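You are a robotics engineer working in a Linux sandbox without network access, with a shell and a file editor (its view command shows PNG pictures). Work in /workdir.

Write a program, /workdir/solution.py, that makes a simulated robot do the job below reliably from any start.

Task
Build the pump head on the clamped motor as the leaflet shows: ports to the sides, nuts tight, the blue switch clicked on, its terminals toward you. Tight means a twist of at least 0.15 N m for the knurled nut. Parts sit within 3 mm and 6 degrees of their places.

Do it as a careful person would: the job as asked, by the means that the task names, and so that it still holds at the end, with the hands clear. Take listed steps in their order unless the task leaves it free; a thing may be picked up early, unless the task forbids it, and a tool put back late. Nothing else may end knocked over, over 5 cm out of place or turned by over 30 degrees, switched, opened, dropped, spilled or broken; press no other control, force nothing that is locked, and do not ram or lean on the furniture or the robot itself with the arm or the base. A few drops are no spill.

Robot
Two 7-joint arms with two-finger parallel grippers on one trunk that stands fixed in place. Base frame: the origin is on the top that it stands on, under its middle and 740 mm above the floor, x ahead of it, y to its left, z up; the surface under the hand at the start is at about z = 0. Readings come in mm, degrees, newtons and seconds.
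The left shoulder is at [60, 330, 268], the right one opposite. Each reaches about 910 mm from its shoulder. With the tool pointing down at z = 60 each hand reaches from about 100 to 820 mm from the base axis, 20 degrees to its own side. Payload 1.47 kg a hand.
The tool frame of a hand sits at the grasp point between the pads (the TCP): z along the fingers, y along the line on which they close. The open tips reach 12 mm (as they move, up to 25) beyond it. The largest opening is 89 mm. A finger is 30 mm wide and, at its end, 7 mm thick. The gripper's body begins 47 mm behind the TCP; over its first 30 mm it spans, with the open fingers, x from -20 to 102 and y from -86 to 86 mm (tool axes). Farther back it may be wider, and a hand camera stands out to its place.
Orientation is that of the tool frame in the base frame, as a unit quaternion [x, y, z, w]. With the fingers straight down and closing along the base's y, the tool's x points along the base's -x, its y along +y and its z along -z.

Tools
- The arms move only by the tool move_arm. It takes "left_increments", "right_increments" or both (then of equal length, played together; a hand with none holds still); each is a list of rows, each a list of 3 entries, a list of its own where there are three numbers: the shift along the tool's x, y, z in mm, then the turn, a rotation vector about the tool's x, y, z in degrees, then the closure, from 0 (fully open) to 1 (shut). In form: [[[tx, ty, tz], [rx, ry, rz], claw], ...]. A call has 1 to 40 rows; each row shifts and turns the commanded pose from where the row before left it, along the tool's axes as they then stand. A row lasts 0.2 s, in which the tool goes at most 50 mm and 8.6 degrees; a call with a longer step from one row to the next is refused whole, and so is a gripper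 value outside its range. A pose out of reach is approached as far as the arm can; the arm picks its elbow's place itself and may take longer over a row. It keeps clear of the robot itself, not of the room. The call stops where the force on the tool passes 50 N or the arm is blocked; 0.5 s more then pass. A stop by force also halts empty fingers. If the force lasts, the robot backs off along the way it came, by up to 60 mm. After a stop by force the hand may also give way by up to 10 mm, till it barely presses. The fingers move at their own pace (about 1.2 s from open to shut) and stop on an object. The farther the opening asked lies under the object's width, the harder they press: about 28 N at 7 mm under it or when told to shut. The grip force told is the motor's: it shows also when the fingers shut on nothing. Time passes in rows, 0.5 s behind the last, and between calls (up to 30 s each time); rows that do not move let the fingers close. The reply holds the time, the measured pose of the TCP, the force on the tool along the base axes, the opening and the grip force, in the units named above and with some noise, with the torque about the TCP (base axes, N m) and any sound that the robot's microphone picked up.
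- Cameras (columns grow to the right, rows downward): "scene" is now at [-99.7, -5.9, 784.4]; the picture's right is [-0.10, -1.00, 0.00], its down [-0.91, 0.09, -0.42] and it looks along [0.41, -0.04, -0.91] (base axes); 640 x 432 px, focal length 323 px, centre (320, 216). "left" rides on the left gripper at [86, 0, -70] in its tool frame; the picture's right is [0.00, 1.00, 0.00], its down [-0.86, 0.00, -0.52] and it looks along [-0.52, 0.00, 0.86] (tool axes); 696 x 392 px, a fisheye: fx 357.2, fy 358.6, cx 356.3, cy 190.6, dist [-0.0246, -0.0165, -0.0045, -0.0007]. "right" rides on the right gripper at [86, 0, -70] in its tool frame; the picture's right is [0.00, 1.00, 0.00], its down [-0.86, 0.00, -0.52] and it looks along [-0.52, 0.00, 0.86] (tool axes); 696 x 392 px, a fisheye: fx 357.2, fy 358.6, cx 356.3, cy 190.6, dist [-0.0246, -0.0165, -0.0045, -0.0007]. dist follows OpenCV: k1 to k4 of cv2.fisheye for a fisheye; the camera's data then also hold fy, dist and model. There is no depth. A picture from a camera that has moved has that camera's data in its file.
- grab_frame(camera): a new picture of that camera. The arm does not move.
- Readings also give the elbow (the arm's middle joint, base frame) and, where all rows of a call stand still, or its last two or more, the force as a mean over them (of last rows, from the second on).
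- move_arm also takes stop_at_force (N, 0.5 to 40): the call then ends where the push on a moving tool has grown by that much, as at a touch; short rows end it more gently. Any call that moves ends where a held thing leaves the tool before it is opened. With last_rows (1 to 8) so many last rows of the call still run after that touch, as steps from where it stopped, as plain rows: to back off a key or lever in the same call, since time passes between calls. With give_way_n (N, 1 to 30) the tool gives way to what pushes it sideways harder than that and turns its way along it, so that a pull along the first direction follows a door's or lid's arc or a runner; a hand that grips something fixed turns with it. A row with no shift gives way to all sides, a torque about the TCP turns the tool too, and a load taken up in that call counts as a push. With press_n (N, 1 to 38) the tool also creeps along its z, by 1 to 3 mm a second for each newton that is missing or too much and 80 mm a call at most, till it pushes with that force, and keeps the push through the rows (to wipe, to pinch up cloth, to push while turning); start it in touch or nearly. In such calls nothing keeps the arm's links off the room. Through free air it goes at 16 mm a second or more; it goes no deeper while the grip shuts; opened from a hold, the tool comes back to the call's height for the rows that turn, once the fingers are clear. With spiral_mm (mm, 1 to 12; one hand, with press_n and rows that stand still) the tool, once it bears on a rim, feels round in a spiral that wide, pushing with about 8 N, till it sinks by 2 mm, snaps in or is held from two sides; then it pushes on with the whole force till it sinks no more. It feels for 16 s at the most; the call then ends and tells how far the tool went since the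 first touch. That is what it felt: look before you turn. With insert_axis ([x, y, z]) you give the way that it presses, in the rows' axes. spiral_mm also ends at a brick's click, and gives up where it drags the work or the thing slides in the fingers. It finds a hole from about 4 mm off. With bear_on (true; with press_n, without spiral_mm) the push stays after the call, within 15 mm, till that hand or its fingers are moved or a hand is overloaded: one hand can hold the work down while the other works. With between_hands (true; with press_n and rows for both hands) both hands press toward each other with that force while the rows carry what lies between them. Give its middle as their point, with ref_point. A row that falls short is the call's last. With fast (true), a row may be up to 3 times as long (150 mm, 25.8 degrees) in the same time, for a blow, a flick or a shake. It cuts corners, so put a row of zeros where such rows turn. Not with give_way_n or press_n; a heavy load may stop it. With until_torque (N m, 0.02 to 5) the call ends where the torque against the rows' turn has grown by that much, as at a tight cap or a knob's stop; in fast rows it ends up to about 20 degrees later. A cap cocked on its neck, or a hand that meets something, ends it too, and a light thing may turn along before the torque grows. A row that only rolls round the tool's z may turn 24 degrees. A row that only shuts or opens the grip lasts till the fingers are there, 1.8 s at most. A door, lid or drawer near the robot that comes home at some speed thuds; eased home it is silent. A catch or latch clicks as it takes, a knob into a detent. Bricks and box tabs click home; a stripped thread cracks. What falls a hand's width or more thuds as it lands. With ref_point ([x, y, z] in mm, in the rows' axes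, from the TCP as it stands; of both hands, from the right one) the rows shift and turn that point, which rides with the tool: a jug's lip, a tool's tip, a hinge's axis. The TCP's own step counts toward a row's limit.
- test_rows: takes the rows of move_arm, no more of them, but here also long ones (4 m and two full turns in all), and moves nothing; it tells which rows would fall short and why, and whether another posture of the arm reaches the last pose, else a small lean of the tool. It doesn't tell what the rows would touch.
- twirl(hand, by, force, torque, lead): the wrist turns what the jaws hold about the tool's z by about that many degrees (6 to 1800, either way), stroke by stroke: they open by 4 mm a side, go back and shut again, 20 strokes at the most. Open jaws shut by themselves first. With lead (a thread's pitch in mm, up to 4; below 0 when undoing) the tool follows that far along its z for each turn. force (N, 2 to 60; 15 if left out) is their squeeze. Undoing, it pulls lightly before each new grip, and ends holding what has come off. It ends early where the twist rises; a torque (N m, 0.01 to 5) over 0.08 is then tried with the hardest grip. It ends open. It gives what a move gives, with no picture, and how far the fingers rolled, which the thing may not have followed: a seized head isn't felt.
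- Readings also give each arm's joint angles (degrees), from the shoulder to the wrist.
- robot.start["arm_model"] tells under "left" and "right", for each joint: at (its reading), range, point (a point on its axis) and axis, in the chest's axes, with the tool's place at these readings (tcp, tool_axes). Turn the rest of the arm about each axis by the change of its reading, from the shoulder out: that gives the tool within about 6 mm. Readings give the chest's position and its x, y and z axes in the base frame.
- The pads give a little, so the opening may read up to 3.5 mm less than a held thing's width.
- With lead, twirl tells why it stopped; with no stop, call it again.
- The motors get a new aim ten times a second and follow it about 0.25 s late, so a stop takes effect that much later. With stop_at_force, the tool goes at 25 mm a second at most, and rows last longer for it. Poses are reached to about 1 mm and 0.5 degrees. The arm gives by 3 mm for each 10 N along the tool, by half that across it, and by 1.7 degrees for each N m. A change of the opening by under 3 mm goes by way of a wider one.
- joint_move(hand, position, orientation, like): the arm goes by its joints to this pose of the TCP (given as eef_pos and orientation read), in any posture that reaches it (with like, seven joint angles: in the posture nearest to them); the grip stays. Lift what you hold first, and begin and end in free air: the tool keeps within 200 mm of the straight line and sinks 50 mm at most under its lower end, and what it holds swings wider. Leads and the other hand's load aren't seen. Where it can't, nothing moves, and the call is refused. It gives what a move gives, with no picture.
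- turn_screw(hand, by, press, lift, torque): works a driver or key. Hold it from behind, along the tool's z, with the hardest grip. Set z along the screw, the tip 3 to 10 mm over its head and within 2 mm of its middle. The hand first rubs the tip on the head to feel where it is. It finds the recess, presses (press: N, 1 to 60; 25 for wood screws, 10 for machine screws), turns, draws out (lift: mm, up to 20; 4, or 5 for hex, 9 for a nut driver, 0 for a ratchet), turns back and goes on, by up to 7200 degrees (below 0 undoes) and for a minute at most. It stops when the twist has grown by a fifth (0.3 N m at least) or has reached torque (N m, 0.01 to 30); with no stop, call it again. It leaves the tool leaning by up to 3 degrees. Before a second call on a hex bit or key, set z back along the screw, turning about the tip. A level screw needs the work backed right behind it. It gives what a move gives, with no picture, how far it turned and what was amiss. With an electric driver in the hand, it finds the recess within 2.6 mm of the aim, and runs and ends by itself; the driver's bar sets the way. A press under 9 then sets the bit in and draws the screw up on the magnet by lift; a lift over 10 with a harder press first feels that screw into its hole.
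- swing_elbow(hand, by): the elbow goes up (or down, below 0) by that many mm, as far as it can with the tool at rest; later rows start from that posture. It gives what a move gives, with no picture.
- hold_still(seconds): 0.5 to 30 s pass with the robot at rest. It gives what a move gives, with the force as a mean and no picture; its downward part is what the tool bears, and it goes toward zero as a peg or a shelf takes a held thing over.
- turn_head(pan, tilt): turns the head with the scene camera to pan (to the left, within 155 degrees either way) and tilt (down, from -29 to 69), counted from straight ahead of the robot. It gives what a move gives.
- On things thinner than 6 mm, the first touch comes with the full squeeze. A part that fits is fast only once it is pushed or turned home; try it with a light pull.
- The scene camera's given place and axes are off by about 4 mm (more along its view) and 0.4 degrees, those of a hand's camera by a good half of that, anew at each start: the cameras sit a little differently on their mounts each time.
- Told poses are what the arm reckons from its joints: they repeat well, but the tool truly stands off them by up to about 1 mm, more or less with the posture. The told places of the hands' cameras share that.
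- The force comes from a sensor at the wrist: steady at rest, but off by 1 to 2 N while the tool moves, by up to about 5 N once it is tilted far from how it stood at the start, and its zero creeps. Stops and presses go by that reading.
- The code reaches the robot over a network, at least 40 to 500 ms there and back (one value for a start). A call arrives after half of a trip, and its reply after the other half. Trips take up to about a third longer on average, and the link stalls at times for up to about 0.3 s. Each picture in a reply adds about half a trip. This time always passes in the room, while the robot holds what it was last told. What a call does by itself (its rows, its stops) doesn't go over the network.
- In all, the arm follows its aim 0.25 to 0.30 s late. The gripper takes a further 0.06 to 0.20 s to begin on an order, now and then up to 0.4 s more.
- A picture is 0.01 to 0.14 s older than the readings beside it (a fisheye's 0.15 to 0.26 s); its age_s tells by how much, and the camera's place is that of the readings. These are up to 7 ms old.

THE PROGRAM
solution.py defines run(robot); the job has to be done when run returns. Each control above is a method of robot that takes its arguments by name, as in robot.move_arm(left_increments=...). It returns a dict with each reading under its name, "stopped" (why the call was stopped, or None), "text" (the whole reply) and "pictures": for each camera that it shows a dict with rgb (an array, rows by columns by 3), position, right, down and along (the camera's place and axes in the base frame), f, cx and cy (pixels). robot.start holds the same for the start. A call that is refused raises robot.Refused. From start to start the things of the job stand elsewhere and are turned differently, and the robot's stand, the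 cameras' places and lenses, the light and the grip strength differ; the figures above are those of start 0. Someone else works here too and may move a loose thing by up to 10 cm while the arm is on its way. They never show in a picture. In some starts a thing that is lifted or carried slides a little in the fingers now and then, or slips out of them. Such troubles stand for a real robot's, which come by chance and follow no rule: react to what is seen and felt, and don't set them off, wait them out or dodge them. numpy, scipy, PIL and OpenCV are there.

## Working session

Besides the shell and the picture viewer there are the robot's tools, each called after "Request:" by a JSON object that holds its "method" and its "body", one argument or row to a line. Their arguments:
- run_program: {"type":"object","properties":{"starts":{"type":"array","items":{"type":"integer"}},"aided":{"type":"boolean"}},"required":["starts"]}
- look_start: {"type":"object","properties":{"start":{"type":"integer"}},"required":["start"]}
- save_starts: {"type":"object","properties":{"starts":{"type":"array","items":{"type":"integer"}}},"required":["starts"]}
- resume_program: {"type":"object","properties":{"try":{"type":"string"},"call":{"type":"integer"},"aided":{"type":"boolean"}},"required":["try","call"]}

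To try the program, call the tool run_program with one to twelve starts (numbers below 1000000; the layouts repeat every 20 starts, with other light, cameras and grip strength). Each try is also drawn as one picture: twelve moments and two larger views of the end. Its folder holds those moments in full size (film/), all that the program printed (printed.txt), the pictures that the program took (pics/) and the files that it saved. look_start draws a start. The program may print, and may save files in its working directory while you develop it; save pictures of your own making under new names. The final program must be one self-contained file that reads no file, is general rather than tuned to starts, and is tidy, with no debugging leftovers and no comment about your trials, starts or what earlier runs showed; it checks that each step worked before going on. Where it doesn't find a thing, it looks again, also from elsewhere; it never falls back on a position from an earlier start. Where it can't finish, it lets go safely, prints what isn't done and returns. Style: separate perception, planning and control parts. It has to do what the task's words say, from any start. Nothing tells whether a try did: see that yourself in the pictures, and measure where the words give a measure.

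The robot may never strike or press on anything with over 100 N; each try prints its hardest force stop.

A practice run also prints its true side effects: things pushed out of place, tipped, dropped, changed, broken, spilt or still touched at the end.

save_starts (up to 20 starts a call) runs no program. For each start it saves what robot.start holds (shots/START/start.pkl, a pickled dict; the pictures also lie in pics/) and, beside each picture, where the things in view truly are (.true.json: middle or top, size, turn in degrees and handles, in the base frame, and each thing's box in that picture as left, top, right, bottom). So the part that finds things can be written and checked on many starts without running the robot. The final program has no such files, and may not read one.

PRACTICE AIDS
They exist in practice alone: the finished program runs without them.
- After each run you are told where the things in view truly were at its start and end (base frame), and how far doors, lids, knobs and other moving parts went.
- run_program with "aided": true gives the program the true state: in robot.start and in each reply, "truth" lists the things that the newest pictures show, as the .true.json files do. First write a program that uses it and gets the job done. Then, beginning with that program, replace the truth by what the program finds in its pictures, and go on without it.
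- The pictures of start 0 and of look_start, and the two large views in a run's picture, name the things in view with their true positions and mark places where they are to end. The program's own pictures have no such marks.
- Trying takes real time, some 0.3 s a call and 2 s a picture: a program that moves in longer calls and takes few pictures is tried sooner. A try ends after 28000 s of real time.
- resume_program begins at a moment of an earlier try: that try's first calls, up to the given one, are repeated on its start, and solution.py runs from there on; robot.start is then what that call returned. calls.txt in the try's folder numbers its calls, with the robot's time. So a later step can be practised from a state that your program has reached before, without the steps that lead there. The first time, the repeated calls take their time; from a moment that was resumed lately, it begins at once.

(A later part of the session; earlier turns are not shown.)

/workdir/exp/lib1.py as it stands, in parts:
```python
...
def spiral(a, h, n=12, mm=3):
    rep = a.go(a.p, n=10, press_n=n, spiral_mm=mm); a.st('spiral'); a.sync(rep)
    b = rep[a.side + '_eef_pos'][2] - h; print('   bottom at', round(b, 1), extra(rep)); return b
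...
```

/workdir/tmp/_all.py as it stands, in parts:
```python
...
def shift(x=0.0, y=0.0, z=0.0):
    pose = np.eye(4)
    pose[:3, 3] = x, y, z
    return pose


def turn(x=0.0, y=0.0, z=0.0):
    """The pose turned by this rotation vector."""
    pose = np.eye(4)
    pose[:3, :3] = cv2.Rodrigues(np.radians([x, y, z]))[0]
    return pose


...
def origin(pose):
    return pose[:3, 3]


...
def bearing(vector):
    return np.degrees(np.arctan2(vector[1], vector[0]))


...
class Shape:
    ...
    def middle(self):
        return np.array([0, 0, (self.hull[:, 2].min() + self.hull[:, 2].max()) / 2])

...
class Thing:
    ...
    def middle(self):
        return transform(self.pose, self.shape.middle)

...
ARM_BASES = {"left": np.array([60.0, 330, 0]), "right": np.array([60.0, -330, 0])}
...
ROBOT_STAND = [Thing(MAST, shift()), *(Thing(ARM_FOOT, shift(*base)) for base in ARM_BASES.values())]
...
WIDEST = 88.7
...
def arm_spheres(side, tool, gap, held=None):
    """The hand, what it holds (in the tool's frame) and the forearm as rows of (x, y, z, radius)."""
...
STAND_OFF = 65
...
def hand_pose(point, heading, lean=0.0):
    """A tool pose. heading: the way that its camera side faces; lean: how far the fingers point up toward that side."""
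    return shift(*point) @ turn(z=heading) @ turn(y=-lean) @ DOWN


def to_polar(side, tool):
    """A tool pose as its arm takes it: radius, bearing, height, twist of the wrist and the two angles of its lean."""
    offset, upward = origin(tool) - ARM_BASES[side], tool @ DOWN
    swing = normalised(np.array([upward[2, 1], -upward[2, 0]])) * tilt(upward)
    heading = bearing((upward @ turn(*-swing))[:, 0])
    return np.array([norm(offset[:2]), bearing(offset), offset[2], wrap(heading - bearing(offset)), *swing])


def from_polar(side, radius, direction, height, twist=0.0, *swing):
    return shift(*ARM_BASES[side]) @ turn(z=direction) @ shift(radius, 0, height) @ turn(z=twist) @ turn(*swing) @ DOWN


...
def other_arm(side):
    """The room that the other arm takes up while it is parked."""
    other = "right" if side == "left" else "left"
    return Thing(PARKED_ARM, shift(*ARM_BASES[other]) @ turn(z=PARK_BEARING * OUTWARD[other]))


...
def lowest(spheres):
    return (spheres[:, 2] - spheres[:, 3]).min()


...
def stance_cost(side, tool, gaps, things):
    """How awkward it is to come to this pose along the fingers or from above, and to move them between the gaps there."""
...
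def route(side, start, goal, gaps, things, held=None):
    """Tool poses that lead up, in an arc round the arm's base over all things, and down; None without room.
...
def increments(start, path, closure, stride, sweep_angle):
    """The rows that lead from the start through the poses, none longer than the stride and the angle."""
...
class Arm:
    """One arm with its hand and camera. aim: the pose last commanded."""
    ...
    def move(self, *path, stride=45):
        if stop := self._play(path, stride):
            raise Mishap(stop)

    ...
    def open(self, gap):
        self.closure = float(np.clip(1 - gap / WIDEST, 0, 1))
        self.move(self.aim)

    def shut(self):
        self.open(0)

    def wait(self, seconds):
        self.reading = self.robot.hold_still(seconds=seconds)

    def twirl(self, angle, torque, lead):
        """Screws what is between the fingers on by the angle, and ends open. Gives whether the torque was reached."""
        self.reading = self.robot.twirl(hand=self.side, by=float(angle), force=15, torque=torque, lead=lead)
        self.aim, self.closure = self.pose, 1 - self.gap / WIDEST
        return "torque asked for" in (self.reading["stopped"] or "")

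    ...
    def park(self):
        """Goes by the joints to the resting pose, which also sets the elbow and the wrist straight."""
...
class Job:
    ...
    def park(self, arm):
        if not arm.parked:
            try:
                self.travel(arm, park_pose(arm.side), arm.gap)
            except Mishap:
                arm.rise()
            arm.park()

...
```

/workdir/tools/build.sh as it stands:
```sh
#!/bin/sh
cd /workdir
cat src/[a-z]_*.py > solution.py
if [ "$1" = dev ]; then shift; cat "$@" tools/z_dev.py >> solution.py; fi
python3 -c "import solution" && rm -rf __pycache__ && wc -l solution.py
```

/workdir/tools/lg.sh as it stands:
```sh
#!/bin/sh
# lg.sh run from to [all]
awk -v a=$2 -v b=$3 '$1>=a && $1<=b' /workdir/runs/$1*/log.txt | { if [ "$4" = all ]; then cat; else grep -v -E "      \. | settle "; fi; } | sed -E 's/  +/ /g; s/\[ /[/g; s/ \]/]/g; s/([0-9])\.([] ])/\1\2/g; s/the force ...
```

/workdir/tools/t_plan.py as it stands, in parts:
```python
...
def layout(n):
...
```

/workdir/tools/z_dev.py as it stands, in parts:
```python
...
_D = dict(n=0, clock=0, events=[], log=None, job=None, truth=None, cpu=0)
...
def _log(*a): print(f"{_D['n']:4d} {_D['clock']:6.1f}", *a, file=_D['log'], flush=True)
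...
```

```bash
cd /workdir; grep -E " X |END" runs/019_start0/log.txt | cut -c1-220
```

```text
   1    0.0 X start twist 118 [236.4, -0.2, 203.7] F [0.7, 0.6, 0.7] T [-0.11, 0.08, 0.0] grip 27.8 19.1 (166.0, -104.0, 0) stopped in row 6 (right hand): the force on the tool changed by as muc []
   3  702.0 X stroke0 twist -102 [234.3, 0.3, 203.1] F [-6.4, 3.0, 1.7] T [-0.11, 0.17, 0.01] grip 28.1 19.1 (165.0, 36.0, 0)  []
   8  717.3 X stroke1 twist -110 [233.7, 1.2, 198.1] F [-8.8, 7.0, 0.2] T [0.05, 0.28, 0.01] grip 27.9 19.1 (165.0, 178.0, 0)  []
  13  730.4 X stroke2 twist 30 [235.1, -6.3, 198.9] F [0.4, 0.6, 0.6] T [-0.08, 0.05, -0.03] grip 28.1 19.1 (165.0, 165.0, 0) stopped in row 5 (right hand): the torque grew by the amount asked; th []
  17  737.0 X shut twist 110 [236.5, -0.4, 198.6] F [0.6, -0.8, 0.4] T [-0.15, 0.11, 0.01] grip 28.2 19.9 (165.0, 165.0, 0)  []
  19  743.4 X tq0.13 twist -10 [234.7, -0.7, 198.2] F [-4.6, -3.0, 2.1] T [-0.11, 0.21, 0.0] grip 28.0 19.5 (164.0, 40.0, 0)  []
  21  745.8 X  held twist -10 [234.7, -0.7, 198.2] F [-4.9, -2.7, 2.7] T [-0.11, 0.2, 0.02] grip 27.7 19.5 (164.0, 39.0, 0)  []
  25  754.2 X  shut twist 110 [238.1, -0.3, 198.6] F [0.0, -2.4, 0.2] T [-0.12, 0.09, 0.01] grip 28.0 19.5 (164.0, 39.0, 0)  []
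  27  760.6 X tq0.16 twist -10 [233.7, -2.0, 197.9] F [-10.3, -7.3, 3.5] T [-0.29, 0.23, 0.02] grip 27.3 19.1 (164.0, -82.0, 0)  []
  29  763.0 X  held twist -10 [233.8, -2.0, 197.9] F [-10.0, -6.9, 3.0] T [-0.23, 0.23, 0.01] grip 28.4 19.1 (164.0, -82.0, 0)  []
  33  771.3 X  shut twist 110 [240.5, -0.8, 198.4] F [-1.1, -6.9, 1.2] T [-0.24, 0.11, 0.03] grip 28.1 19.9 (164.0, -11.0, 0)  []
  35  777.8 X tq0.19 twist -10 [234.7, -0.2, 196.8] F [-12.8, -6.8, 1.5] T [-0.22, 0.37, 0.02] grip 28.2 19.1 (164.0, -143.0, 0)  []
  37  780.1 X  held twist -10 [234.7, -0.1, 196.8] F [-12.8, -5.1, 0.8] T [-0.22, 0.38, 0.01] grip 27.7 19.1 (164.0, -143.0, 0)  []
  41  788.5 X  shut twist 111 [242.3, -1.1, 199.9] F [-1.9, -7.9, 1.6] T [-0.19, 0.02, 0.04] grip 27.5 19.9 (164.0, -68.0, 0)  []
  43  795.7 X tq0.22 twist -10 [235.4, 0.0, 197.5] F [-15.2, -4.0, 0.1] T [-0.19, 0.36, 0.01] grip 27.7 19.1 (164.0, 157.0, 0)  []
  45  798.1 X  held twist -10 [235.4, 0.1, 197.5] F [-15.1, -4.0, 0.2] T [-0.16, 0.35, 0.01] grip 28.1 19.1 (164.0, 157.0, 0)  []
  49  806.5 X  shut twist 110 [243.1, -1.3, 201.0] F [-1.2, -6.2, 0.8] T [-0.21, 0.05, 0.03] grip 27.6 19.9 (164.0, -124.0, 0)  []
  51  814.5 X tq0.25 twist -10 [235.3, 0.4, 197.8] F [-16.7, -3.1, -0.1] T [-0.22, 0.35, 0.01] grip 28.0 19.1 (164.0, 126.0, 0)  []
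  53  816.8 X  held twist -10 [235.4, 0.5, 197.8] F [-16.4, -3.3, -0.1] T [-0.19, 0.37, 0.0] grip 27.6 19.1 (164.0, 126.0, 0)  []
  57  825.0 X  shut twist 111 [244.5, -1.6, 201.9] F [-1.1, -5.9, 0.8] T [-0.31, 0.08, 0.05] grip 28.5 19.9 (164.0, -156.0, 0)  []
  59  832.2 X tq0.3 twist -10 [235.2, 0.4, 197.9] F [-19.3, 0.3, -0.1] T [-0.09, 0.49, 0.01] grip 28.4 19.1 (164.0, 96.0, 0)  []
  61  834.6 X  held twist -10 [235.3, 0.4, 197.9] F [-19.3, 0.5, -0.1] T [-0.09, 0.48, -0.01] grip 27.8 19.1 (164.0, 96.0, 0)  []
  65  842.6 X  shut twist 111 [245.3, -1.8, 202.6] F [-0.6, -5.0, 1.0] T [-0.22, 0.12, 0.03] grip 28.3 19.9 (164.0, -156.0, 0)  []
  67  850.7 X twirl 60 0.2 twist 10 [232.4, -10.6, 203.1] F [0.3, 0.3, 0.3] T [-0.05, 0.04, -0.01] grip 0.1 30.9 (164.0, 104.0, 0)  []
  72  865.6 X twirl 60 0.25 twist 10 [234.3, -2.0, 198.5] F [-0.1, 0.5, -0.1] T [-0.07, -0.02, -0.01] grip 0.1 29.6 (164.0, 4.0, 0)  []
  77  880.2 X twirl 60 0.3 twist 10 [234.3, -1.4, 198.4] F [0.1, 0.4, 0.3] T [-0.06, 0.0, -0.01] grip 0.1 29.6 (163.0, -95.0, 0)  []
  82  894.9 X twirl 60 0.4 twist 10 [234.2, -2.0, 198.7] F [0.3, 0.8, -0.2] T [-0.13, 0.03, -0.01] grip 0.1 30.9 (163.0, 165.0, 0)  []
  85  902.3 END real 247 cpu 1 MB 88
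```

```bash
cd /workdir; cat > exp/n2.py <<'E'


_LIMIT = 900
def dev_main(robot):
    _D['job'] = type('J', (), {'bench': type('B', (), {'built': []})})
    arm = Arm(robot, 'right'); arm.closure = 1.0
    def tell(tag):
        r = arm.reading
        t = [t for t in robot.grab_frame(camera='right')['truth'] if 'nut' in t['name'] and t['centre'][2] > 100]
        _log('X', tag, 'twist %.0f' % to_polar('right', arm.pose)[3], r['right_eef_pos'], 'F', r['right_contact_force'], 'T', r['right_ft_torque'][2], 'grip', r['right_grasp_force'], r['right_finger_gap'], t and (t[0]['foot_top_z'][0], t[0]['yaw'], t[0]['tilt']), (r['stopped'] or '')[:90], [l for l in r['text'].split('\n') if 'heard' in l or 'rolled' in l or 'strokes' in l])
    place = to_polar('right', arm.pose)[:3]
    def back():
        twists = np.linspace(to_polar('right', arm.aim)[3], 110, 4)
        arm.move(*(from_polar('right', *place[:2], 198.4, t) for t in twists[1:]))
    def tw(f, tq, by=220.0):
        arm.reading = robot.twirl(hand='right', by=by, force=f, torque=tq, lead=0.8); arm.aim = arm.pose; arm.closure = 1 - arm.gap / WIDEST
        tell(f'twirl {f} {tq}'); st = arm.reading['stopped']; back(); return st
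    for k in range(14):
        if tw(15, 0.06): break
    for tq in (0.1, 0.13, 0.15, 0.17, 0.17, 0.19, 0.19, 0.21, 0.21, 0.23):
        tw(15, tq, 120.0)
    for tq in (0.17, 0.19, 0.21, 0.23):
        tw(60, tq, 120.0)
    for tq in (0.17, 0.2, 0.3):
        arm.shut(); tell('shut')
        arm.reading = robot.move_arm(right_increments=[[[0, 0, 0], [0, 0, 2], 1]] * 20, until_torque=tq); arm.aim = arm.pose if arm.reading['stopped'] else arm.aim @ turn(z=40); tell(f'own {tq}')
        arm.wait(1); tell('held'); arm.open(30); back()
E
tools/build.sh dev exp/n2.py
```

```text
1773 solution.py
```

Request:
{"method": "resume_program", "body": {
  "try": "018_start0",
  "call": 362,
  "aided": true
}}

```text
start 0: the program ran to its end; ended at 1140 s after 96 calls; force stops 0; side effects: none; picture: runs/020_start0/film.png
truly, at the start (base frame, mm): cam bearing middle [101.0, -18.0, 6.0], turned 143.0 degrees; drive housing middle [204.0, 135.0, 12.0], turned -158.0 degrees; pump diaphragm middle [173.0, 268.0, 6.0], turned -128.0 degrees; valve plate middle [310.0, 276.0, 6.0], turned 47.0 degrees; check valve middle [302.0, -425.0, 9.0], turned 67.0 degrees; check valve middle [225.0, -105.0, 9.0], turned 86.0 degrees; check valve middle [317.0, -191.0, 9.0], turned -58.0 degrees; head cover middle [200.0, -203.0, 12.0], turned -49.0 degrees; knurled nut middle [397.0, -333.0, 11.0], turned -174.0 degrees; knurled nut middle [237.0, -356.0, 11.0], turned -78.0 degrees; knurled nut middle [428.0, -249.0, 11.0], turned -178.0 degrees; pressure switch middle [332.0, 74.0, 13.0], turned 25.0 degrees; leaflet middle [512.0, 3.0, 133.0], turned -98.0 degrees
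truly, at the end (base frame, mm): drive housing middle [196.0, -7.0, 116.0], turned 150.0 degrees; pump diaphragm middle [208.0, 0.0, 125.0], turned -90.0 degrees; valve plate middle [196.0, 7.0, 137.0], turned 30.0 degrees; head cover middle [208.0, 0.0, 155.0], turned -89.0 degrees; knurled nut middle [397.0, -333.0, 11.0], turned -174.0 degrees; knurled nut middle [237.0, -356.0, 11.0], turned -78.0 degrees; knurled nut middle [235.0, 0.0, 171.0], turned -133.0 degrees; pressure switch middle [332.0, 74.0, 13.0], turned 25.0 degrees; leaflet middle [512.0, 3.0, 133.0], turned -98.0 degrees; diaphragms carton middle [590.0, 480.0, 40.0], turned -87.0 degrees
```

```bash
cd /workdir; grep -E " X |END" runs/020_start0/log.txt | cut -c1-220
```

```text
   2  706.9 X twirl 15 0.06 twist -102 [234.1, 1.5, 203.0] F [0.4, 0.8, 0.3] T 0.0 grip 0.1 29.6 (165.0, 35.0, 0)  ['fingers rolled: 220.0', 'strokes: 2']
   5  723.4 X twirl 15 0.06 twist -111 [234.1, 0.7, 198.8] F [0.4, 0.7, 0.0] T 0.0 grip 0.1 29.6 (165.0, 176.0, 0)  ['fingers rolled: 220.0', 'strokes: 2']
   8  740.5 X twirl 15 0.06 twist -110 [233.2, 1.0, 198.8] F [0.4, 0.9, 0.0] T -0.01 grip 0.1 30.9 (164.0, -44.0, 0)  ['fingers rolled: 220.0', 'strokes: 2']
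  11  757.0 X twirl 15 0.06 twist -111 [233.6, 1.4, 199.0] F [0.1, 0.3, 0.6] T -0.01 grip 0.0 30.9 (164.0, 96.0, 0)  ['fingers rolled: 220.0', 'strokes: 2']
  14  773.9 X twirl 15 0.06 twist -110 [234.0, 0.9, 198.0] F [0.6, 0.7, 0.3] T -0.01 grip 0.1 29.6 (163.0, -123.0, 0)  ['fingers rolled: 220.0', 'strokes: 2']
  17  790.4 X twirl 15 0.06 twist -110 [234.0, 0.7, 197.5] F [0.1, 0.7, 0.0] T 0.0 grip 0.0 30.9 (163.0, 18.0, 0)  ['fingers rolled: 220.0', 'strokes: 2']
  20  806.9 X twirl 15 0.06 twist -110 [234.0, 0.9, 199.0] F [0.2, 0.9, -0.2] T -0.01 grip 0.1 30.9 (162.0, 157.0, 0)  ['fingers rolled: 220.0', 'strokes: 2']
  23  823.4 X twirl 15 0.06 twist -111 [234.1, 1.1, 198.3] F [0.2, 0.6, -0.2] T -0.01 grip 0.0 29.6 (162.0, -63.0, 0)  ['fingers rolled: 220.0', 'strokes: 2']
  26  839.6 X twirl 15 0.06 twist -110 [234.2, 0.9, 197.9] F [0.4, 0.3, 0.0] T -0.01 grip 0.1 30.9 (161.0, 78.0, 0)  ['fingers rolled: 220.0', 'strokes: 2']
  29  863.1 X twirl 15 0.06 twist -30 [234.8, -0.1, 198.5] F [0.5, 0.6, -0.2] T 0.0 grip 0.1 30.4 (161.0, -104.0, 0) the twist at the wrist rose to the torque asked for ['fingers rolled: 175.0', 'strokes: 3']
  32  880.3 X twirl 15 0.1 twist 109 [236.7, -0.4, 198.9] F [0.1, 0.3, -0.2] T -0.01 grip 0.2 30.9 (161.0, -114.0, 0) the twist at the wrist rose to the torque asked for ['fingers rolled: 1.0', 'strokes: 2']
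  35  894.5 X twirl 15 0.13 twist 108 [236.7, -0.6, 198.9] F [0.4, 1.0, -0.4] T -0.01 grip 0.1 29.6 (161.0, -116.0, 0) the twist at the wrist rose to the torque asked for ['fingers rolled: 1.0', 'strokes: 2']
  38  908.9 X twirl 15 0.15 twist 104 [236.2, -0.6, 198.7] F [0.6, 0.8, -0.2] T -0.01 grip 0.0 29.6 (161.0, -118.0, 0) the twist at the wrist rose to the torque asked for ['fingers rolled: 1.0', 'strokes: 2']
  41  923.4 X twirl 15 0.17 twist 101 [236.3, -0.7, 198.5] F [0.3, 1.1, -0.1] T 0.0 grip 0.0 29.6 (161.0, -121.0, 0) the twist at the wrist rose to the torque asked for ['fingers rolled: 2.0', 'strokes: 2']
  44  938.0 X twirl 15 0.17 twist 98 [237.6, -1.1, 198.0] F [0.3, 1.2, 0.0] T -0.01 grip 0.0 30.9 (161.0, -124.0, 0) the twist at the wrist rose to the torque asked for ['fingers rolled: 2.0', 'strokes: 2']
  47  952.9 X twirl 15 0.19 twist 95 [235.8, -0.3, 198.3] F [0.3, 1.0, -0.7] T 0.0 grip 0.0 30.9 (161.0, -125.0, 0) the twist at the wrist rose to the torque asked for ['fingers rolled: 1.0', 'strokes: 2']
  50  967.5 X twirl 15 0.19 twist 94 [235.9, -0.5, 198.1] F [0.2, 1.1, -0.6] T -0.01 grip 0.0 30.9 (161.0, -125.0, 0) the twist at the wrist rose to the torque asked for ['fingers rolled: 1.0', 'strokes: 2']
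  53  982.7 X twirl 15 0.21 twist 92 [235.9, -0.6, 197.8] F [0.4, 1.4, -0.3] T -0.01 grip 0.2 30.9 (161.0, -126.0, 0) the twist at the wrist rose to the torque asked for ['fingers rolled: 1.0', 'strokes: 2']
  56  999.4 X twirl 15 0.21 twist 61 [235.0, -0.1, 198.6] F [0.0, 1.1, 0.0] T 0.0 grip 0.1 30.9 (161.0, -127.0, 0) the twist at the wrist rose to the torque asked for ['fingers rolled: 38.0', 'strokes: 2']
  59 1019.5 X twirl 15 0.23 twist -17 [235.1, 0.0, 198.4] F [-0.1, 1.0, -0.5] T 0.0 grip 0.1 30.9 (161.0, -128.0, 0)  ['fingers rolled: 120.0', 'strokes: 3']
  62 1038.6 X twirl 60 0.17 twist 92 [236.1, -0.8, 198.4] F [-0.1, 1.1, -0.3] T -0.01 grip 0.1 30.9 (161.0, -128.0, 0) the twist at the wrist rose to the torque asked for ['fingers rolled: 17.0', 'strokes: 2']
  65 1054.7 X twirl 60 0.19 twist 91 [236.0, -0.6, 198.5] F [-0.2, 0.8, -0.3] T -0.01 grip 0.0 30.9 (161.0, -129.0, 0) the twist at the wrist rose to the torque asked for ['fingers rolled: 17.0', 'strokes: 2']
  68 1073.6 X twirl 60 0.21 twist 58 [235.5, -0.9, 198.1] F [-0.1, 1.1, -0.7] T 0.0 grip 0.0 30.9 (161.0, -130.0, 0) the twist at the wrist rose to the torque asked for ['fingers rolled: 44.0', 'strokes: 2']
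  71 1096.2 X twirl 60 0.23 twist -13 [235.0, -0.0, 198.0] F [-0.1, 1.0, -0.4] T 0.0 grip 0.1 30.9 (161.0, -131.0, 0)  ['fingers rolled: 120.0', 'strokes: 3']
  74 1102.3 X shut twist 110 [236.3, -0.2, 199.3] F [-0.1, -1.0, 0.2] T 0.0 grip 27.9 19.9 (161.0, -131.0, 0)  []
  76 1106.8 X own 0.17 twist 89 [235.8, -0.7, 199.3] F [-0.4, 0.7, -0.5] T -0.05 grip 27.9 19.5 (161.0, -131.0, 0) stopped in row 12 (right hand): the torque grew by the amount asked; the commanded pose is []
  78 1109.2 X held twist 89 [235.8, -0.7, 199.3] F [-0.2, 0.3, -0.8] T 0.01 grip 27.9 19.5 (161.0, -131.0, 0)  []
  82 1114.6 X shut twist 110 [236.0, -0.1, 198.1] F [-0.5, -0.4, -0.7] T 0.01 grip 27.8 19.9 (161.0, -131.0, 0)  []
  84 1119.7 X own 0.2 twist 87 [236.0, -0.6, 198.0] F [-0.5, 0.4, -0.7] T -0.02 grip 27.7 19.5 (161.0, -132.0, 0) stopped in row 13 (right hand): the torque grew by the amount asked; the commanded pose is []
  86 1122.1 X held twist 87 [236.0, -0.6, 198.0] F [-0.4, 0.5, -0.8] T 0.02 grip 28.0 19.5 (161.0, -132.0, 0)  []
  90 1127.1 X shut twist 110 [236.0, -0.1, 198.9] F [-0.5, -0.1, -0.4] T 0.01 grip 27.9 19.9 (161.0, -132.0, 0)  []
  92 1133.7 X own 0.3 twist 70 [235.8, -0.8, 198.5] F [-1.8, -2.3, 0.5] T 0.06 grip 28.3 19.9 (161.0, -133.0, 0)  []
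  94 1136.1 X held twist 70 [235.8, -0.8, 198.5] F [-1.8, -2.1, 0.6] T 0.03 grip 27.9 19.9 (161.0, -133.0, 0)  []
  96 1140.0 END real 779 cpu 1 MB 88
```

```bash
cd /workdir
W=200 tools/lg.sh 018_start9 262 300 | head -40; echo; W=200 tools/lg.sh 018_start1 690 760 | head -30
```

```text
 263 444.5 follow check valve d [-1.3 -0.8 -0.3] r [0.7 -1 -0] e 0.59 c 0.70 0.94 n 116 yaw -1.0 | TRUE [0.6 0.4 0.3] yaw -42.0 tilt 0 z 0.0
 267 454.2 follow check valve d [0.1 0.1 -0.2] r [0.9 0.3 0] e 0.52 c 0.68 0.89 n 118 yaw 74.0 | TRUE [0.3 -0.4 0.4] yaw 33.0 tilt 1 z 148.0
 267 454.2 stack d [-0.5 0.4 0.2] r [0 0 -0.1] e 0.60
 271 460.7 lower True left -0.6
 275 464.4 stack d [-0.6 0.5 0] r [0 0 -0.1] e 0.63
 275 464.4 on_seat check valve d [0.1 0.2 -0.8] r [-0.4 1 0] e 0.54 c 0.81 | TRUE [0.5 0.2 0] yaw 33.0 tilt 0 z 135.0
 275 464.4 found check valve [306.4 -62.1 134.2] yaw 120.0 tilt 1.1 | TRUE [0.4 0 0.8] yaw 33.0 tilt 0 z 135.0
 275 464.4 BUILT check valve
 276 464.4 TEST ["right hand would fall short: row 15 (row 15: the arm would meet the robot's body; short by 42.0 mm and 0.0 degrees; no clear posture reaches the last pose from here; it does with the
 277 464.4 TEST ["right hand would fall short: row 16 (row 16: the arm would meet the robot's body; short by 61.0 mm and 0.0 degrees; no clear posture reaches the last pose from here; it does with the
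 278 464.4 TEST ["right hand would fall short: row 17 (row 17: the arm would meet the robot's body; short by 8.0 mm and 0.0 degrees; no clear posture reaches the last pose from here; it does with the 
 278 464.4 PLAN None
 278 464.4 MISHAP it can't be reached
 286 499.5 found check valve [37.8 -225.1 0] yaw -0.2 tilt 0.0 | TRUE [0.2 -1.9 0] yaw 13.0 tilt 0 z 0.0
 287 499.5 TEST ["right hand would fall short: row 11, 12, 13 (row 11: the arm would meet the robot's body; short by 22.0 mm and 5.0 degrees; no clear posture reaches the last pose from here)"]
 288 499.5 TEST ["right hand would fall short: row 15, 16, 17, 18 (row 15: the arm would meet the robot's body; short by 22.0 mm and 8.0 degrees; no clear posture reaches the last pose from here)"]
 289 499.5 TEST ["right hand would fall short: row 14 (row 14: the arm would meet the robot's body; short by 288.0 mm and 0.0 degrees; no clear posture reaches the last pose from here)"]
 290 499.5 TEST ["right hand would fall short: row 22 (row 22: the arm would meet the robot's body; short by 53.0 mm and 0.0 degrees; no clear posture reaches the last pose from here)"]
 290 499.5 PLAN None
 290 499.5 MISHAP it can't be reached
 296 525.6 found check valve [38.5 -226 0] yaw 0.1 tilt 0.0 | TRUE [-0.5 -1 0] yaw 13.0 tilt 0 z 0.0
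 297 525.6 TEST ["right hand would fall short: row 14, 15, 16 (row 14: the arm would meet the robot's body; short by 5.0 mm and 2.0 degrees; no clear posture reaches the last pose from here)"]
 298 525.6 TEST ["right hand would fall short: row 17, 18, 19, 20, 21 (row 17: the arm would meet the robot's body; short by 5.0 mm and 2.0 degrees; no clear posture reaches the last pose from here)"]
 299 525.6 TEST ["right hand would fall short: row 17 (row 17: the arm would meet the robot's body; short by 292.0 mm and 0.0 degrees; no clear posture reaches the last pose from here)"]
 300 525.6 TEST ["right hand would fall short: row 13 (row 13: the arm would meet the robot's body; short by 64.0 mm and 0.0 degrees; no clear posture reaches the last pose from here)"]
 300 525.6 PLAN None
 300 525.6 MISHAP it can't be reached

 697 2544.7 stack d [1.6 -0.7 0.9] r [0 0 -0.2] e 0.59
 697 2544.7 on_seat knurled nut d [-0.2 -0 -1.1] r [0.6 0.8 0] e 0.24 c 0.83 | TRUE [2.3 -0.6 -0.5] yaw 139.0 tilt 0 z 161.0
 697 2544.7 found knurled nut [280.4 180.7 159.9] yaw 120.0 tilt 1.0 | TRUE [2.5 -0.6 0.6] yaw 139.0 tilt 0 z 161.0
 697 2544.7 BUILT knurled nut
 700 2553.2 TEST ["right hand would fall short: row 18 (row 18: the arm would meet the robot's body; short by 45.0 mm and 0.0 degrees; no clear posture reaches the last pose from here; it does with th
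 701 2553.2 TEST ["right hand would fall short: row 21 (row 21: the arm would meet the robot's body; short by 43.0 mm and 0.0 degrees; no clear posture reaches the last pose from here; it does with th
 702 2553.2 TEST ["right hand would fall short: row 13, 14 (row 13: the arm would meet the robot's body; short by 6.0 mm and 3.0 degrees; no clear posture reaches the last pose from here; it does with
 703 2553.2 TEST ["right hand would fall short: row 18 (row 18: the arm would meet the robot's body; short by 212.0 mm and 0.0 degrees; no clear posture reaches the last pose from here; it does with t
 704 2553.2 TEST ["right hand would fall short: row 13, 14, 15 (row 13: the arm would meet the robot's body; short by 5.0 mm and 2.0 degrees; no clear posture reaches the last pose from here; it does 
 705 2553.2 TEST ["right hand would fall short: row 20 (row 20: the arm would meet the robot's body; short by 12.0 mm and 0.0 degrees; no clear posture reaches the last pose from here; it does with th
 705 2553.2 PLAN None
 705 2553.2 MISHAP it can't be reached
 709 2583.9 found knurled nut [72.5 -206.1 0] yaw 0.6 tilt 0.0 | TRUE [2.5 -0.9 0.5] yaw -4.0 tilt 0 z 0.0
 710 2583.9 TEST ["right hand would fall short: row 13 (row 13: the arm would meet the robot's body; short by 45.0 mm and 0.0 degrees; no clear posture reaches the last pose from here; it does with th
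 711 2583.9 TEST ["right hand would fall short: row 18 (row 18: the arm would meet the robot's body; short by 42.0 mm and 0.0 degrees; no clear posture reaches the last pose from here; it does with th
 712 2583.9 TEST ["right hand would fall short: row 13 (row 13: the arm would meet the robot's body; short by 216.0 mm and 0.0 degrees; no clear posture reaches the last pose from here; it does with t
 713 2583.9 TEST ["right hand would fall short: row 17, 18 (row 17: the arm would meet the robot's body; short by 160.0 mm and 0.0 degrees; no clear posture reaches the last pose from here; it does wi
 714 2583.9 TEST ["right hand would fall short: row 16, 17, 18, 19 (row 16: the arm would meet the robot's body; short by 4.0 mm and 2.0 degrees; no clear posture reaches the last pose from here; it d
 715 2583.9 TEST ["right hand would fall short: row 14 (row 14: the arm would meet the robot's body; short by 16.0 mm and 0.0 degrees; no clear posture reaches the last pose from here; it does with th
 715 2583.9 PLAN None
 715 2583.9 MISHAP it can't be reached
 721 2619.9 found knurled nut [73.8 -206.8 0] yaw -0.1 tilt 0.0 | TRUE [1.2 -0.2 0.5] yaw -4.0 tilt 0 z 0.0
 722 2619.9 TEST ["right hand would fall short: row 16 (row 16: the arm would meet the robot's body; short by 56.0 mm and 0.0 degrees; no clear posture reaches the last pose from here; it does with th
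 723 2619.9 TEST ["right hand would fall short: row 15 (row 15: the arm would meet the robot's body; short by 54.0 mm and 0.0 degrees; no clear posture reaches the last pose from here; it does with th
 724 2619.9 TEST ["right hand would fall short: row 16 (row 16: the arm would meet the robot's body; short by 221.0 mm and 0.0 degrees; no clear posture reaches the last pose from here; it does with t
 725 2619.9 TEST ["right hand would fall short: row 18, 19 (row 18: the arm would meet the robot's body; short by 158.0 mm and 0.0 degrees; no clear posture reaches the last pose from here; it does wi
 726 2619.9 TEST ["right hand would fall short: row 18, 19, 20, 21 (row 18: the arm would meet the robot's body; short by 5.0 mm and 3.0 degrees; no clear posture reaches the last pose from here; it d
 727 2619.9 TEST ["right hand would fall short: row 18 (row 18: the arm would meet the robot's body; short by 19.0 mm and 0.0 degrees; no clear posture reaches the last pose from here; it does with th
 727 2619.9 PLAN None
 727 2619.9 MISHAP it can't be reached
```

```bash
cd /workdir; cat tools/t_plan.py; cat > tmp/hard.py <<'E'
exec(open('/workdir/tools/t_plan.py').read().split('if __name__')[0].split('for n in')[0])
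for n in range(20):
    b=layout(n)
    print(n, 'motor',origin(b.stack.pose)[:2].round(), [(t.shape.name.split()[-1], *t.middle[:2].round().astype(int).tolist()) for t in b.loose if t.middle[0]<130 or min(norm((t.middle-v)[:2]) for v in ARM_BASES.values())<185])
E
python3 tmp/hard.py; ls shots | tr '\n' ' '
```

```text
import sys; sys.path.insert(0,'/workdir/tools')
from dev import *
import json
from multiprocessing import Pool
def layout(n):
    fn=f'/workdir/tmp/layout{n}.pkl'
    if not os.path.exists(fn):
        st=pickle.load(open(f'/workdir/shots/{n}/start.pkl','rb')); V=[View(p,Mount()) for p in st['pictures'].values()]
        T={}
        for f in glob.glob(f'/workdir/shots/{n}/**/*.true.json',recursive=True):
            j=json.load(open(f)); j=j['things'] if isinstance(j,dict) else j
            for t in j: T[t['name'],*t['centre']]=t
        M=find_motor(V); m=np.round(origin(M.pose)/50)*50
        pickle.dump((m,list(T.values())),open(fn,'wb'))
    m,T=pickle.load(open(fn,'rb'))
    lf=[t for t in T if t['name']=='leaflet']
    L=shift(*lf[0]['centre'][:2])@turn(z=lf[0]['yaw']+90)@shift(-94) if lf else shift(*m)@shift(205)
    b=Bench(Thing(MOTOR,shift(*m)),[Thing(LEAFLET,L),Thing(CARTONS[0],shift(*m)@shift(390,480)),Thing(CARTONS[1],shift(*m)@shift(400,-500))])
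    b.loose=[true_thing(t) for t in T if t['name'] in NAMES]
    return b
def desc(p): 
    a,b=to_polar(p.side,p.pick),to_polar(p.side,p.put); return f"{p.side[0]}{'' if p.builds_in else ' REGRASP'} {a[[0,3,5]].round().astype(int)}>{b[[0,3,5]].round().astype(int)}"
def one(n):
    b=layout(n); out=[f'== {n} {origin(b.stack.pose)} {len(b.loose)}']; t00=time.time()
    for side in ARM_BASES:
        th=obstacles(b,side); out[0]+=f' views {sum(reach_cost(side,p)<np.inf and clearance(arm_spheres(side,p,WIDEST),th,15)>=15 for p in motor_poses(side,b))}'
    for part in LEAFLET_ORDER:
        for seat in part.seats:
            for k in range(3):
                th=b.lying_about(part)
                if not th: break
                t0=time.time(); p=next(plans_for(b,th,seat),None); t1=time.time()
                if p is None: out.append(f'   {part.name} NO PLAN {th[0].middle} {t1-t0:.0f}s'); b.loose.remove(th[0]); break
                ob=obstacles(b,p.side,p.thing); r1=route(p.side,park_pose(p.side),p.pick@shift(z=-STAND_OFF),(89,max(pick_gaps(p.width))),ob); r2=route(p.side,p.pick,shift(z=STAND_OFF)@p.put,[p.width]*2,ob,p.held)
                if not r1 or not r2 or not p.builds_in or t1-t0>4 or len(sys.argv)>1: out.append(f'   {part.name} {p.thing.middle.round()} {desc(p)} {t1-t0:.1f}s routes {r1 and len(r1)} {r2 and len(r2)} {time.time()-t1:.1f}s')
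                b.loose.remove(p.thing)
                if p.builds_in: break
                t=p.held.moved(p.put); b.loose.append(t.moved(shift(z=-t.foot[2])))
            b.loose.append(None); b.build_in(None)
    out[0]+=f' {time.time()-t00:.0f}s'
    return '\n'.join(out)
if __name__=='__main__':
    for o in Pool(2).imap(one,[int(a) for a in sys.argv[1:]] or range(20)): print(o,flush=True)
0 motor [200.   0.] [('bearing', 101, -18), ('diaphragm', 167, 273), ('cover', 194, -208), ('nut', 237, -356)]
1 motor [300. 150.] [('housing', 216, 282), ('valve', 121, -82), ('nut', 75, -207)]
2 motor [300. 150.] [('diaphragm', 148, 474)]
3 motor [300. -50.] [('bearing', 185, 308), ('nut', 190, -382)]
4 motor [250. 150.] [('diaphragm', 56, 217), ('nut', 32, -130), ('nut', 53, -87), ('switch', 129, -124)]
5 motor [300. -50.] [('valve', 184, -312), ('nut', 113, -95)]
6 motor [300.  50.] [('housing', 237, 316), ('switch', 106, -126)]
7 motor [300. -50.] []
8 motor [250. 150.] [('plate', 60, 156), ('valve', 91, -123), ('cover', 125, 10)]
9 motor [300. -50.] [('valve', 38, -227), ('valve', 189, -434), ('cover', 101, -148), ('nut', 208, -293)]
10 motor [ 300. -150.] []
11 motor [300.  50.] [('diaphragm', 208, 342), ('plate', 124, 220)]
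12 motor [300.  50.] [('diaphragm', 92, 170), ('valve', 203, -324)]
13 motor [300.  -0.] [('housing', 106, 195), ('valve', 241, -314), ('nut', 158, -359)]
14 motor [300.  50.] [('diaphragm', 149, 180), ('cover', 123, -92), ('nut', 139, -266)]
15 motor [ 250. -100.] [('bearing', 122, 215), ('housing', 96, -86), ('nut', 78, -432), ('nut', 77, -225)]
16 motor [300.  50.] [('plate', 214, 328), ('valve', 92, -184)]
17 motor [300.  -0.] [('cover', 194, -421)]
18 motor [300.  50.] [('cover', 189, -430), ('nut', 99, -225)]
19 motor [300. 100.] [('diaphragm', 102, 197)]
0 1 10 11 12 13 14 15 16 17 18 19 2 3 4 5 6 7 8 9 
```

```bash
cd /workdir; cat > exp/r1.py <<'E'


_LIMIT = 400
def dev_main(robot):
    rng = np.random.default_rng(_os.getpid())
    arms = {s: Arm(robot, s) for s in ARM_BASES}
    for a in arms.values(): a.park()
    out = []
    try:
        while len(out) < 1100:
            p = np.array([rng.uniform(-20, 240), rng.uniform(-500, 500), 32])
            d = {s: norm((p - b)[:2]) for s, b in ARM_BASES.items()}
            if min(d.values()) < 85 or norm(p[:2]) < 80 or (p[0] > 150 and min(d.values()) > 190): continue
            side = min(d, key=d.get) if rng.random() < 0.85 else max(d, key=d.get)
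            things = [*ROBOT_STAND, other_arm(side)]
            for _ in range(30):
                gap = int(rng.choice([30, 30, 83])); twist, lean = rng.uniform(-158, 158), rng.choice([0, rng.uniform(-35, 65), rng.uniform(-35, 65)])
                pick = hand_pose(p, bearing(p - ARM_BASES[side]) + twist, lean)
                cost = stance_cost(side, pick, (gap,), things)
                if cost < np.inf and lowest(arm_spheres(side, pick, gap)) > -3: break
            else: continue
            arm = arms[side]
            fetch = route(side, arm.aim, pick @ shift(z=-STAND_OFF), (gap, gap), things)
            if not fetch: out.append((side, p, twist, lean, gap, None, None, None)); continue
            path = [*fetch, pick]; marks = [*path[:-2:len(path) // 24 + 1], *path[-2:]]
            texts = [robot._r.test_rows(**{f'{side}_increments': increments(arm.aim, marks, c, 1000, 180)})['text'] for c in ([1 - gap / WIDEST, 0.0] if gap == 30 and len(out) < 100 else [1 - gap / WIDEST])]
            out.append((side, p, twist, lean, gap, marks, texts, cost))
            if _time.time() - _D['t0'] > 300: break
    finally:
        _pickle.dump(out, open('reach.pkl', 'wb'))
E
tools/build.sh dev exp/r1.py
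```

```text
1776 solution.py
```

Request:
{"method": "run_program", "body": {
  "starts": [7,10,3],
  "aided": true
}}

```text
start 7: the program ran to its end; ended at 79 s after 446 calls; force stops 0; side effects: none; picture: runs/021_start7/film.png
truly, at the start (base frame, mm): cam bearing middle [407.0, 68.0, 6.0], turned -111.0 degrees; drive housing middle [170.0, 174.0, 12.0], turned 40.0 degrees; pump diaphragm middle [152.0, 61.0, 6.0], turned 158.0 degrees; valve plate middle [349.0, 187.0, 6.0], turned -63.0 degrees; check valve middle [256.0, -153.0, 9.0], turned -28.0 degrees; check valve middle [337.0, -243.0, 9.0], turned 0.0 degrees; check valve middle [376.0, -386.0, 9.0], turned 165.0 degrees; head cover middle [261.0, -246.0, 12.0], turned -113.0 degrees; knurled nut middle [374.0, -149.0, 11.0], turned 9.0 degrees; knurled nut middle [430.0, -389.0, 11.0], turned 28.0 degrees; knurled nut middle [160.0, -151.0, 11.0], turned -45.0 degrees; pressure switch middle [210.0, -522.0, 13.0], turned 88.0 degrees; leaflet middle [592.0, 71.0, 133.0], turned -104.0 degrees
truly, at the end (base frame, mm): cam bearing middle [407.0, 68.0, 6.0], turned -111.0 degrees; drive housing middle [170.0, 174.0, 12.0], turned 40.0 degrees; pump diaphragm middle [152.0, 61.0, 6.0], turned 158.0 degrees; valve plate middle [349.0, 187.0, 6.0], turned -63.0 degrees; check valve middle [256.0, -153.0, 9.0], turned -28.0 degrees; check valve middle [337.0, -243.0, 9.0], turned 0.0 degrees; check valve middle [376.0, -386.0, 9.0], turned 165.0 degrees; head cover middle [261.0, -246.0, 12.0], turned -113.0 degrees; knurled nut middle [374.0, -149.0, 11.0], turned 9.0 degrees; knurled nut middle [430.0, -389.0, 11.0], turned 28.0 degrees; knurled nut middle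 [160.0, -151.0, 11.0], turned -45.0 degrees; pressure switch middle [210.0, -522.0, 13.0], turned 88.0 degrees

start 10: the program ran to its end; ended at 147 s after 357 calls; force stops 0; side effects: none; picture: runs/021_start10/film.png
truly, at the start (base frame, mm): cam bearing middle [482.0, 101.0, 6.0], turned -153.0 degrees; drive housing middle [307.0, 24.0, 12.0], turned -38.0 degrees; pump diaphragm middle [226.0, 152.0, 6.0], turned -100.0 degrees; valve plate middle [325.0, 279.0, 6.0], turned -108.0 degrees; check valve middle [380.0, -96.0, 9.0], turned -118.0 degrees; check valve middle [389.0, -162.0, 9.0], turned 170.0 degrees; check valve middle [423.0, -139.0, 9.0], turned 166.0 degrees; head cover middle [185.0, -110.0, 12.0], turned 110.0 degrees; knurled nut middle [263.0, -561.0, 11.0], turned -154.0 degrees; knurled nut middle [400.0, -261.0, 11.0], turned 136.0 degrees; knurled nut middle [420.0, -571.0, 11.0], turned -43.0 degrees; pressure switch middle [151.0, -585.0, 13.0], turned 150.0 degrees; leaflet middle [564.0, -249.0, 133.0], turned -88.0 degrees
truly, at the end (base frame, mm): cam bearing middle [482.0, 101.0, 6.0], turned -153.0 degrees; drive housing middle [307.0, 24.0, 12.0], turned -38.0 degrees; pump diaphragm middle [226.0, 152.0, 6.0], turned -100.0 degrees; valve plate middle [325.0, 279.0, 6.0], turned -108.0 degrees; check valve middle [380.0, -96.0, 9.0], turned -118.0 degrees; check valve middle [389.0, -162.0, 9.0], turned 170.0 degrees; check valve middle [423.0, -139.0, 9.0], turned 166.0 degrees; head cover middle [185.0, -110.0, 12.0], turned 110.0 degrees; knurled nut middle [263.0, -561.0, 11.0], turned -154.0 degrees; knurled nut middle [400.0, -261.0, 11.0], turned 136.0 degrees; knurled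 nut middle [420.0, -571.0, 11.0], turned -43.0 degrees; pressure switch middle [151.0, -585.0, 13.0], turned 150.0 degrees; leaflet middle [564.0, -249.0, 133.0], turned -88.0 degrees

start 3: the program ran to its end; ended at 168 s after 334 calls; force stops 0; side effects: none; picture: runs/021_start3/film.png
truly, at the start (base frame, mm): cam bearing middle [185.0, 308.0, 6.0], turned -179.0 degrees; drive housing middle [274.0, 82.0, 12.0], turned -99.0 degrees; pump diaphragm middle [408.0, 46.0, 6.0], turned -135.0 degrees; valve plate middle [368.0, 230.0, 6.0], turned -165.0 degrees; check valve middle [418.0, -141.0, 9.0], turned -48.0 degrees; check valve middle [491.0, -254.0, 9.0], turned 170.0 degrees; check valve middle [538.0, -364.0, 9.0], turned -135.0 degrees; head cover middle [228.0, -215.0, 12.0], turned -41.0 degrees; knurled nut middle [190.0, -382.0, 11.0], turned -61.0 degrees; knurled nut middle [200.0, -53.0, 11.0], turned 131.0 degrees; knurled nut middle [358.0, -208.0, 11.0], turned 15.0 degrees; pressure switch middle [389.0, -534.0, 13.0], turned 9.0 degrees; leaflet middle [595.0, 51.0, 133.0], turned -87.0 degrees
truly, at the end (base frame, mm): cam bearing middle [185.0, 308.0, 6.0], turned -179.0 degrees; drive housing middle [274.0, 82.0, 12.0], turned -99.0 degrees; pump diaphragm middle [408.0, 46.0, 6.0], turned -135.0 degrees; valve plate middle [368.0, 230.0, 6.0], turned -165.0 degrees; check valve middle [418.0, -141.0, 9.0], turned -48.0 degrees; check valve middle [491.0, -254.0, 9.0], turned 170.0 degrees; check valve middle [538.0, -364.0, 9.0], turned -135.0 degrees; head cover middle [228.0, -215.0, 12.0], turned -41.0 degrees; knurled nut middle [190.0, -382.0, 11.0], turned -61.0 degrees; knurled nut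 middle [200.0, -53.0, 11.0], turned 131.0 degrees; knurled nut middle [358.0, -208.0, 11.0], turned 15.0 degrees; pressure switch middle [389.0, -534.0, 13.0], turned 9.0 degrees
```

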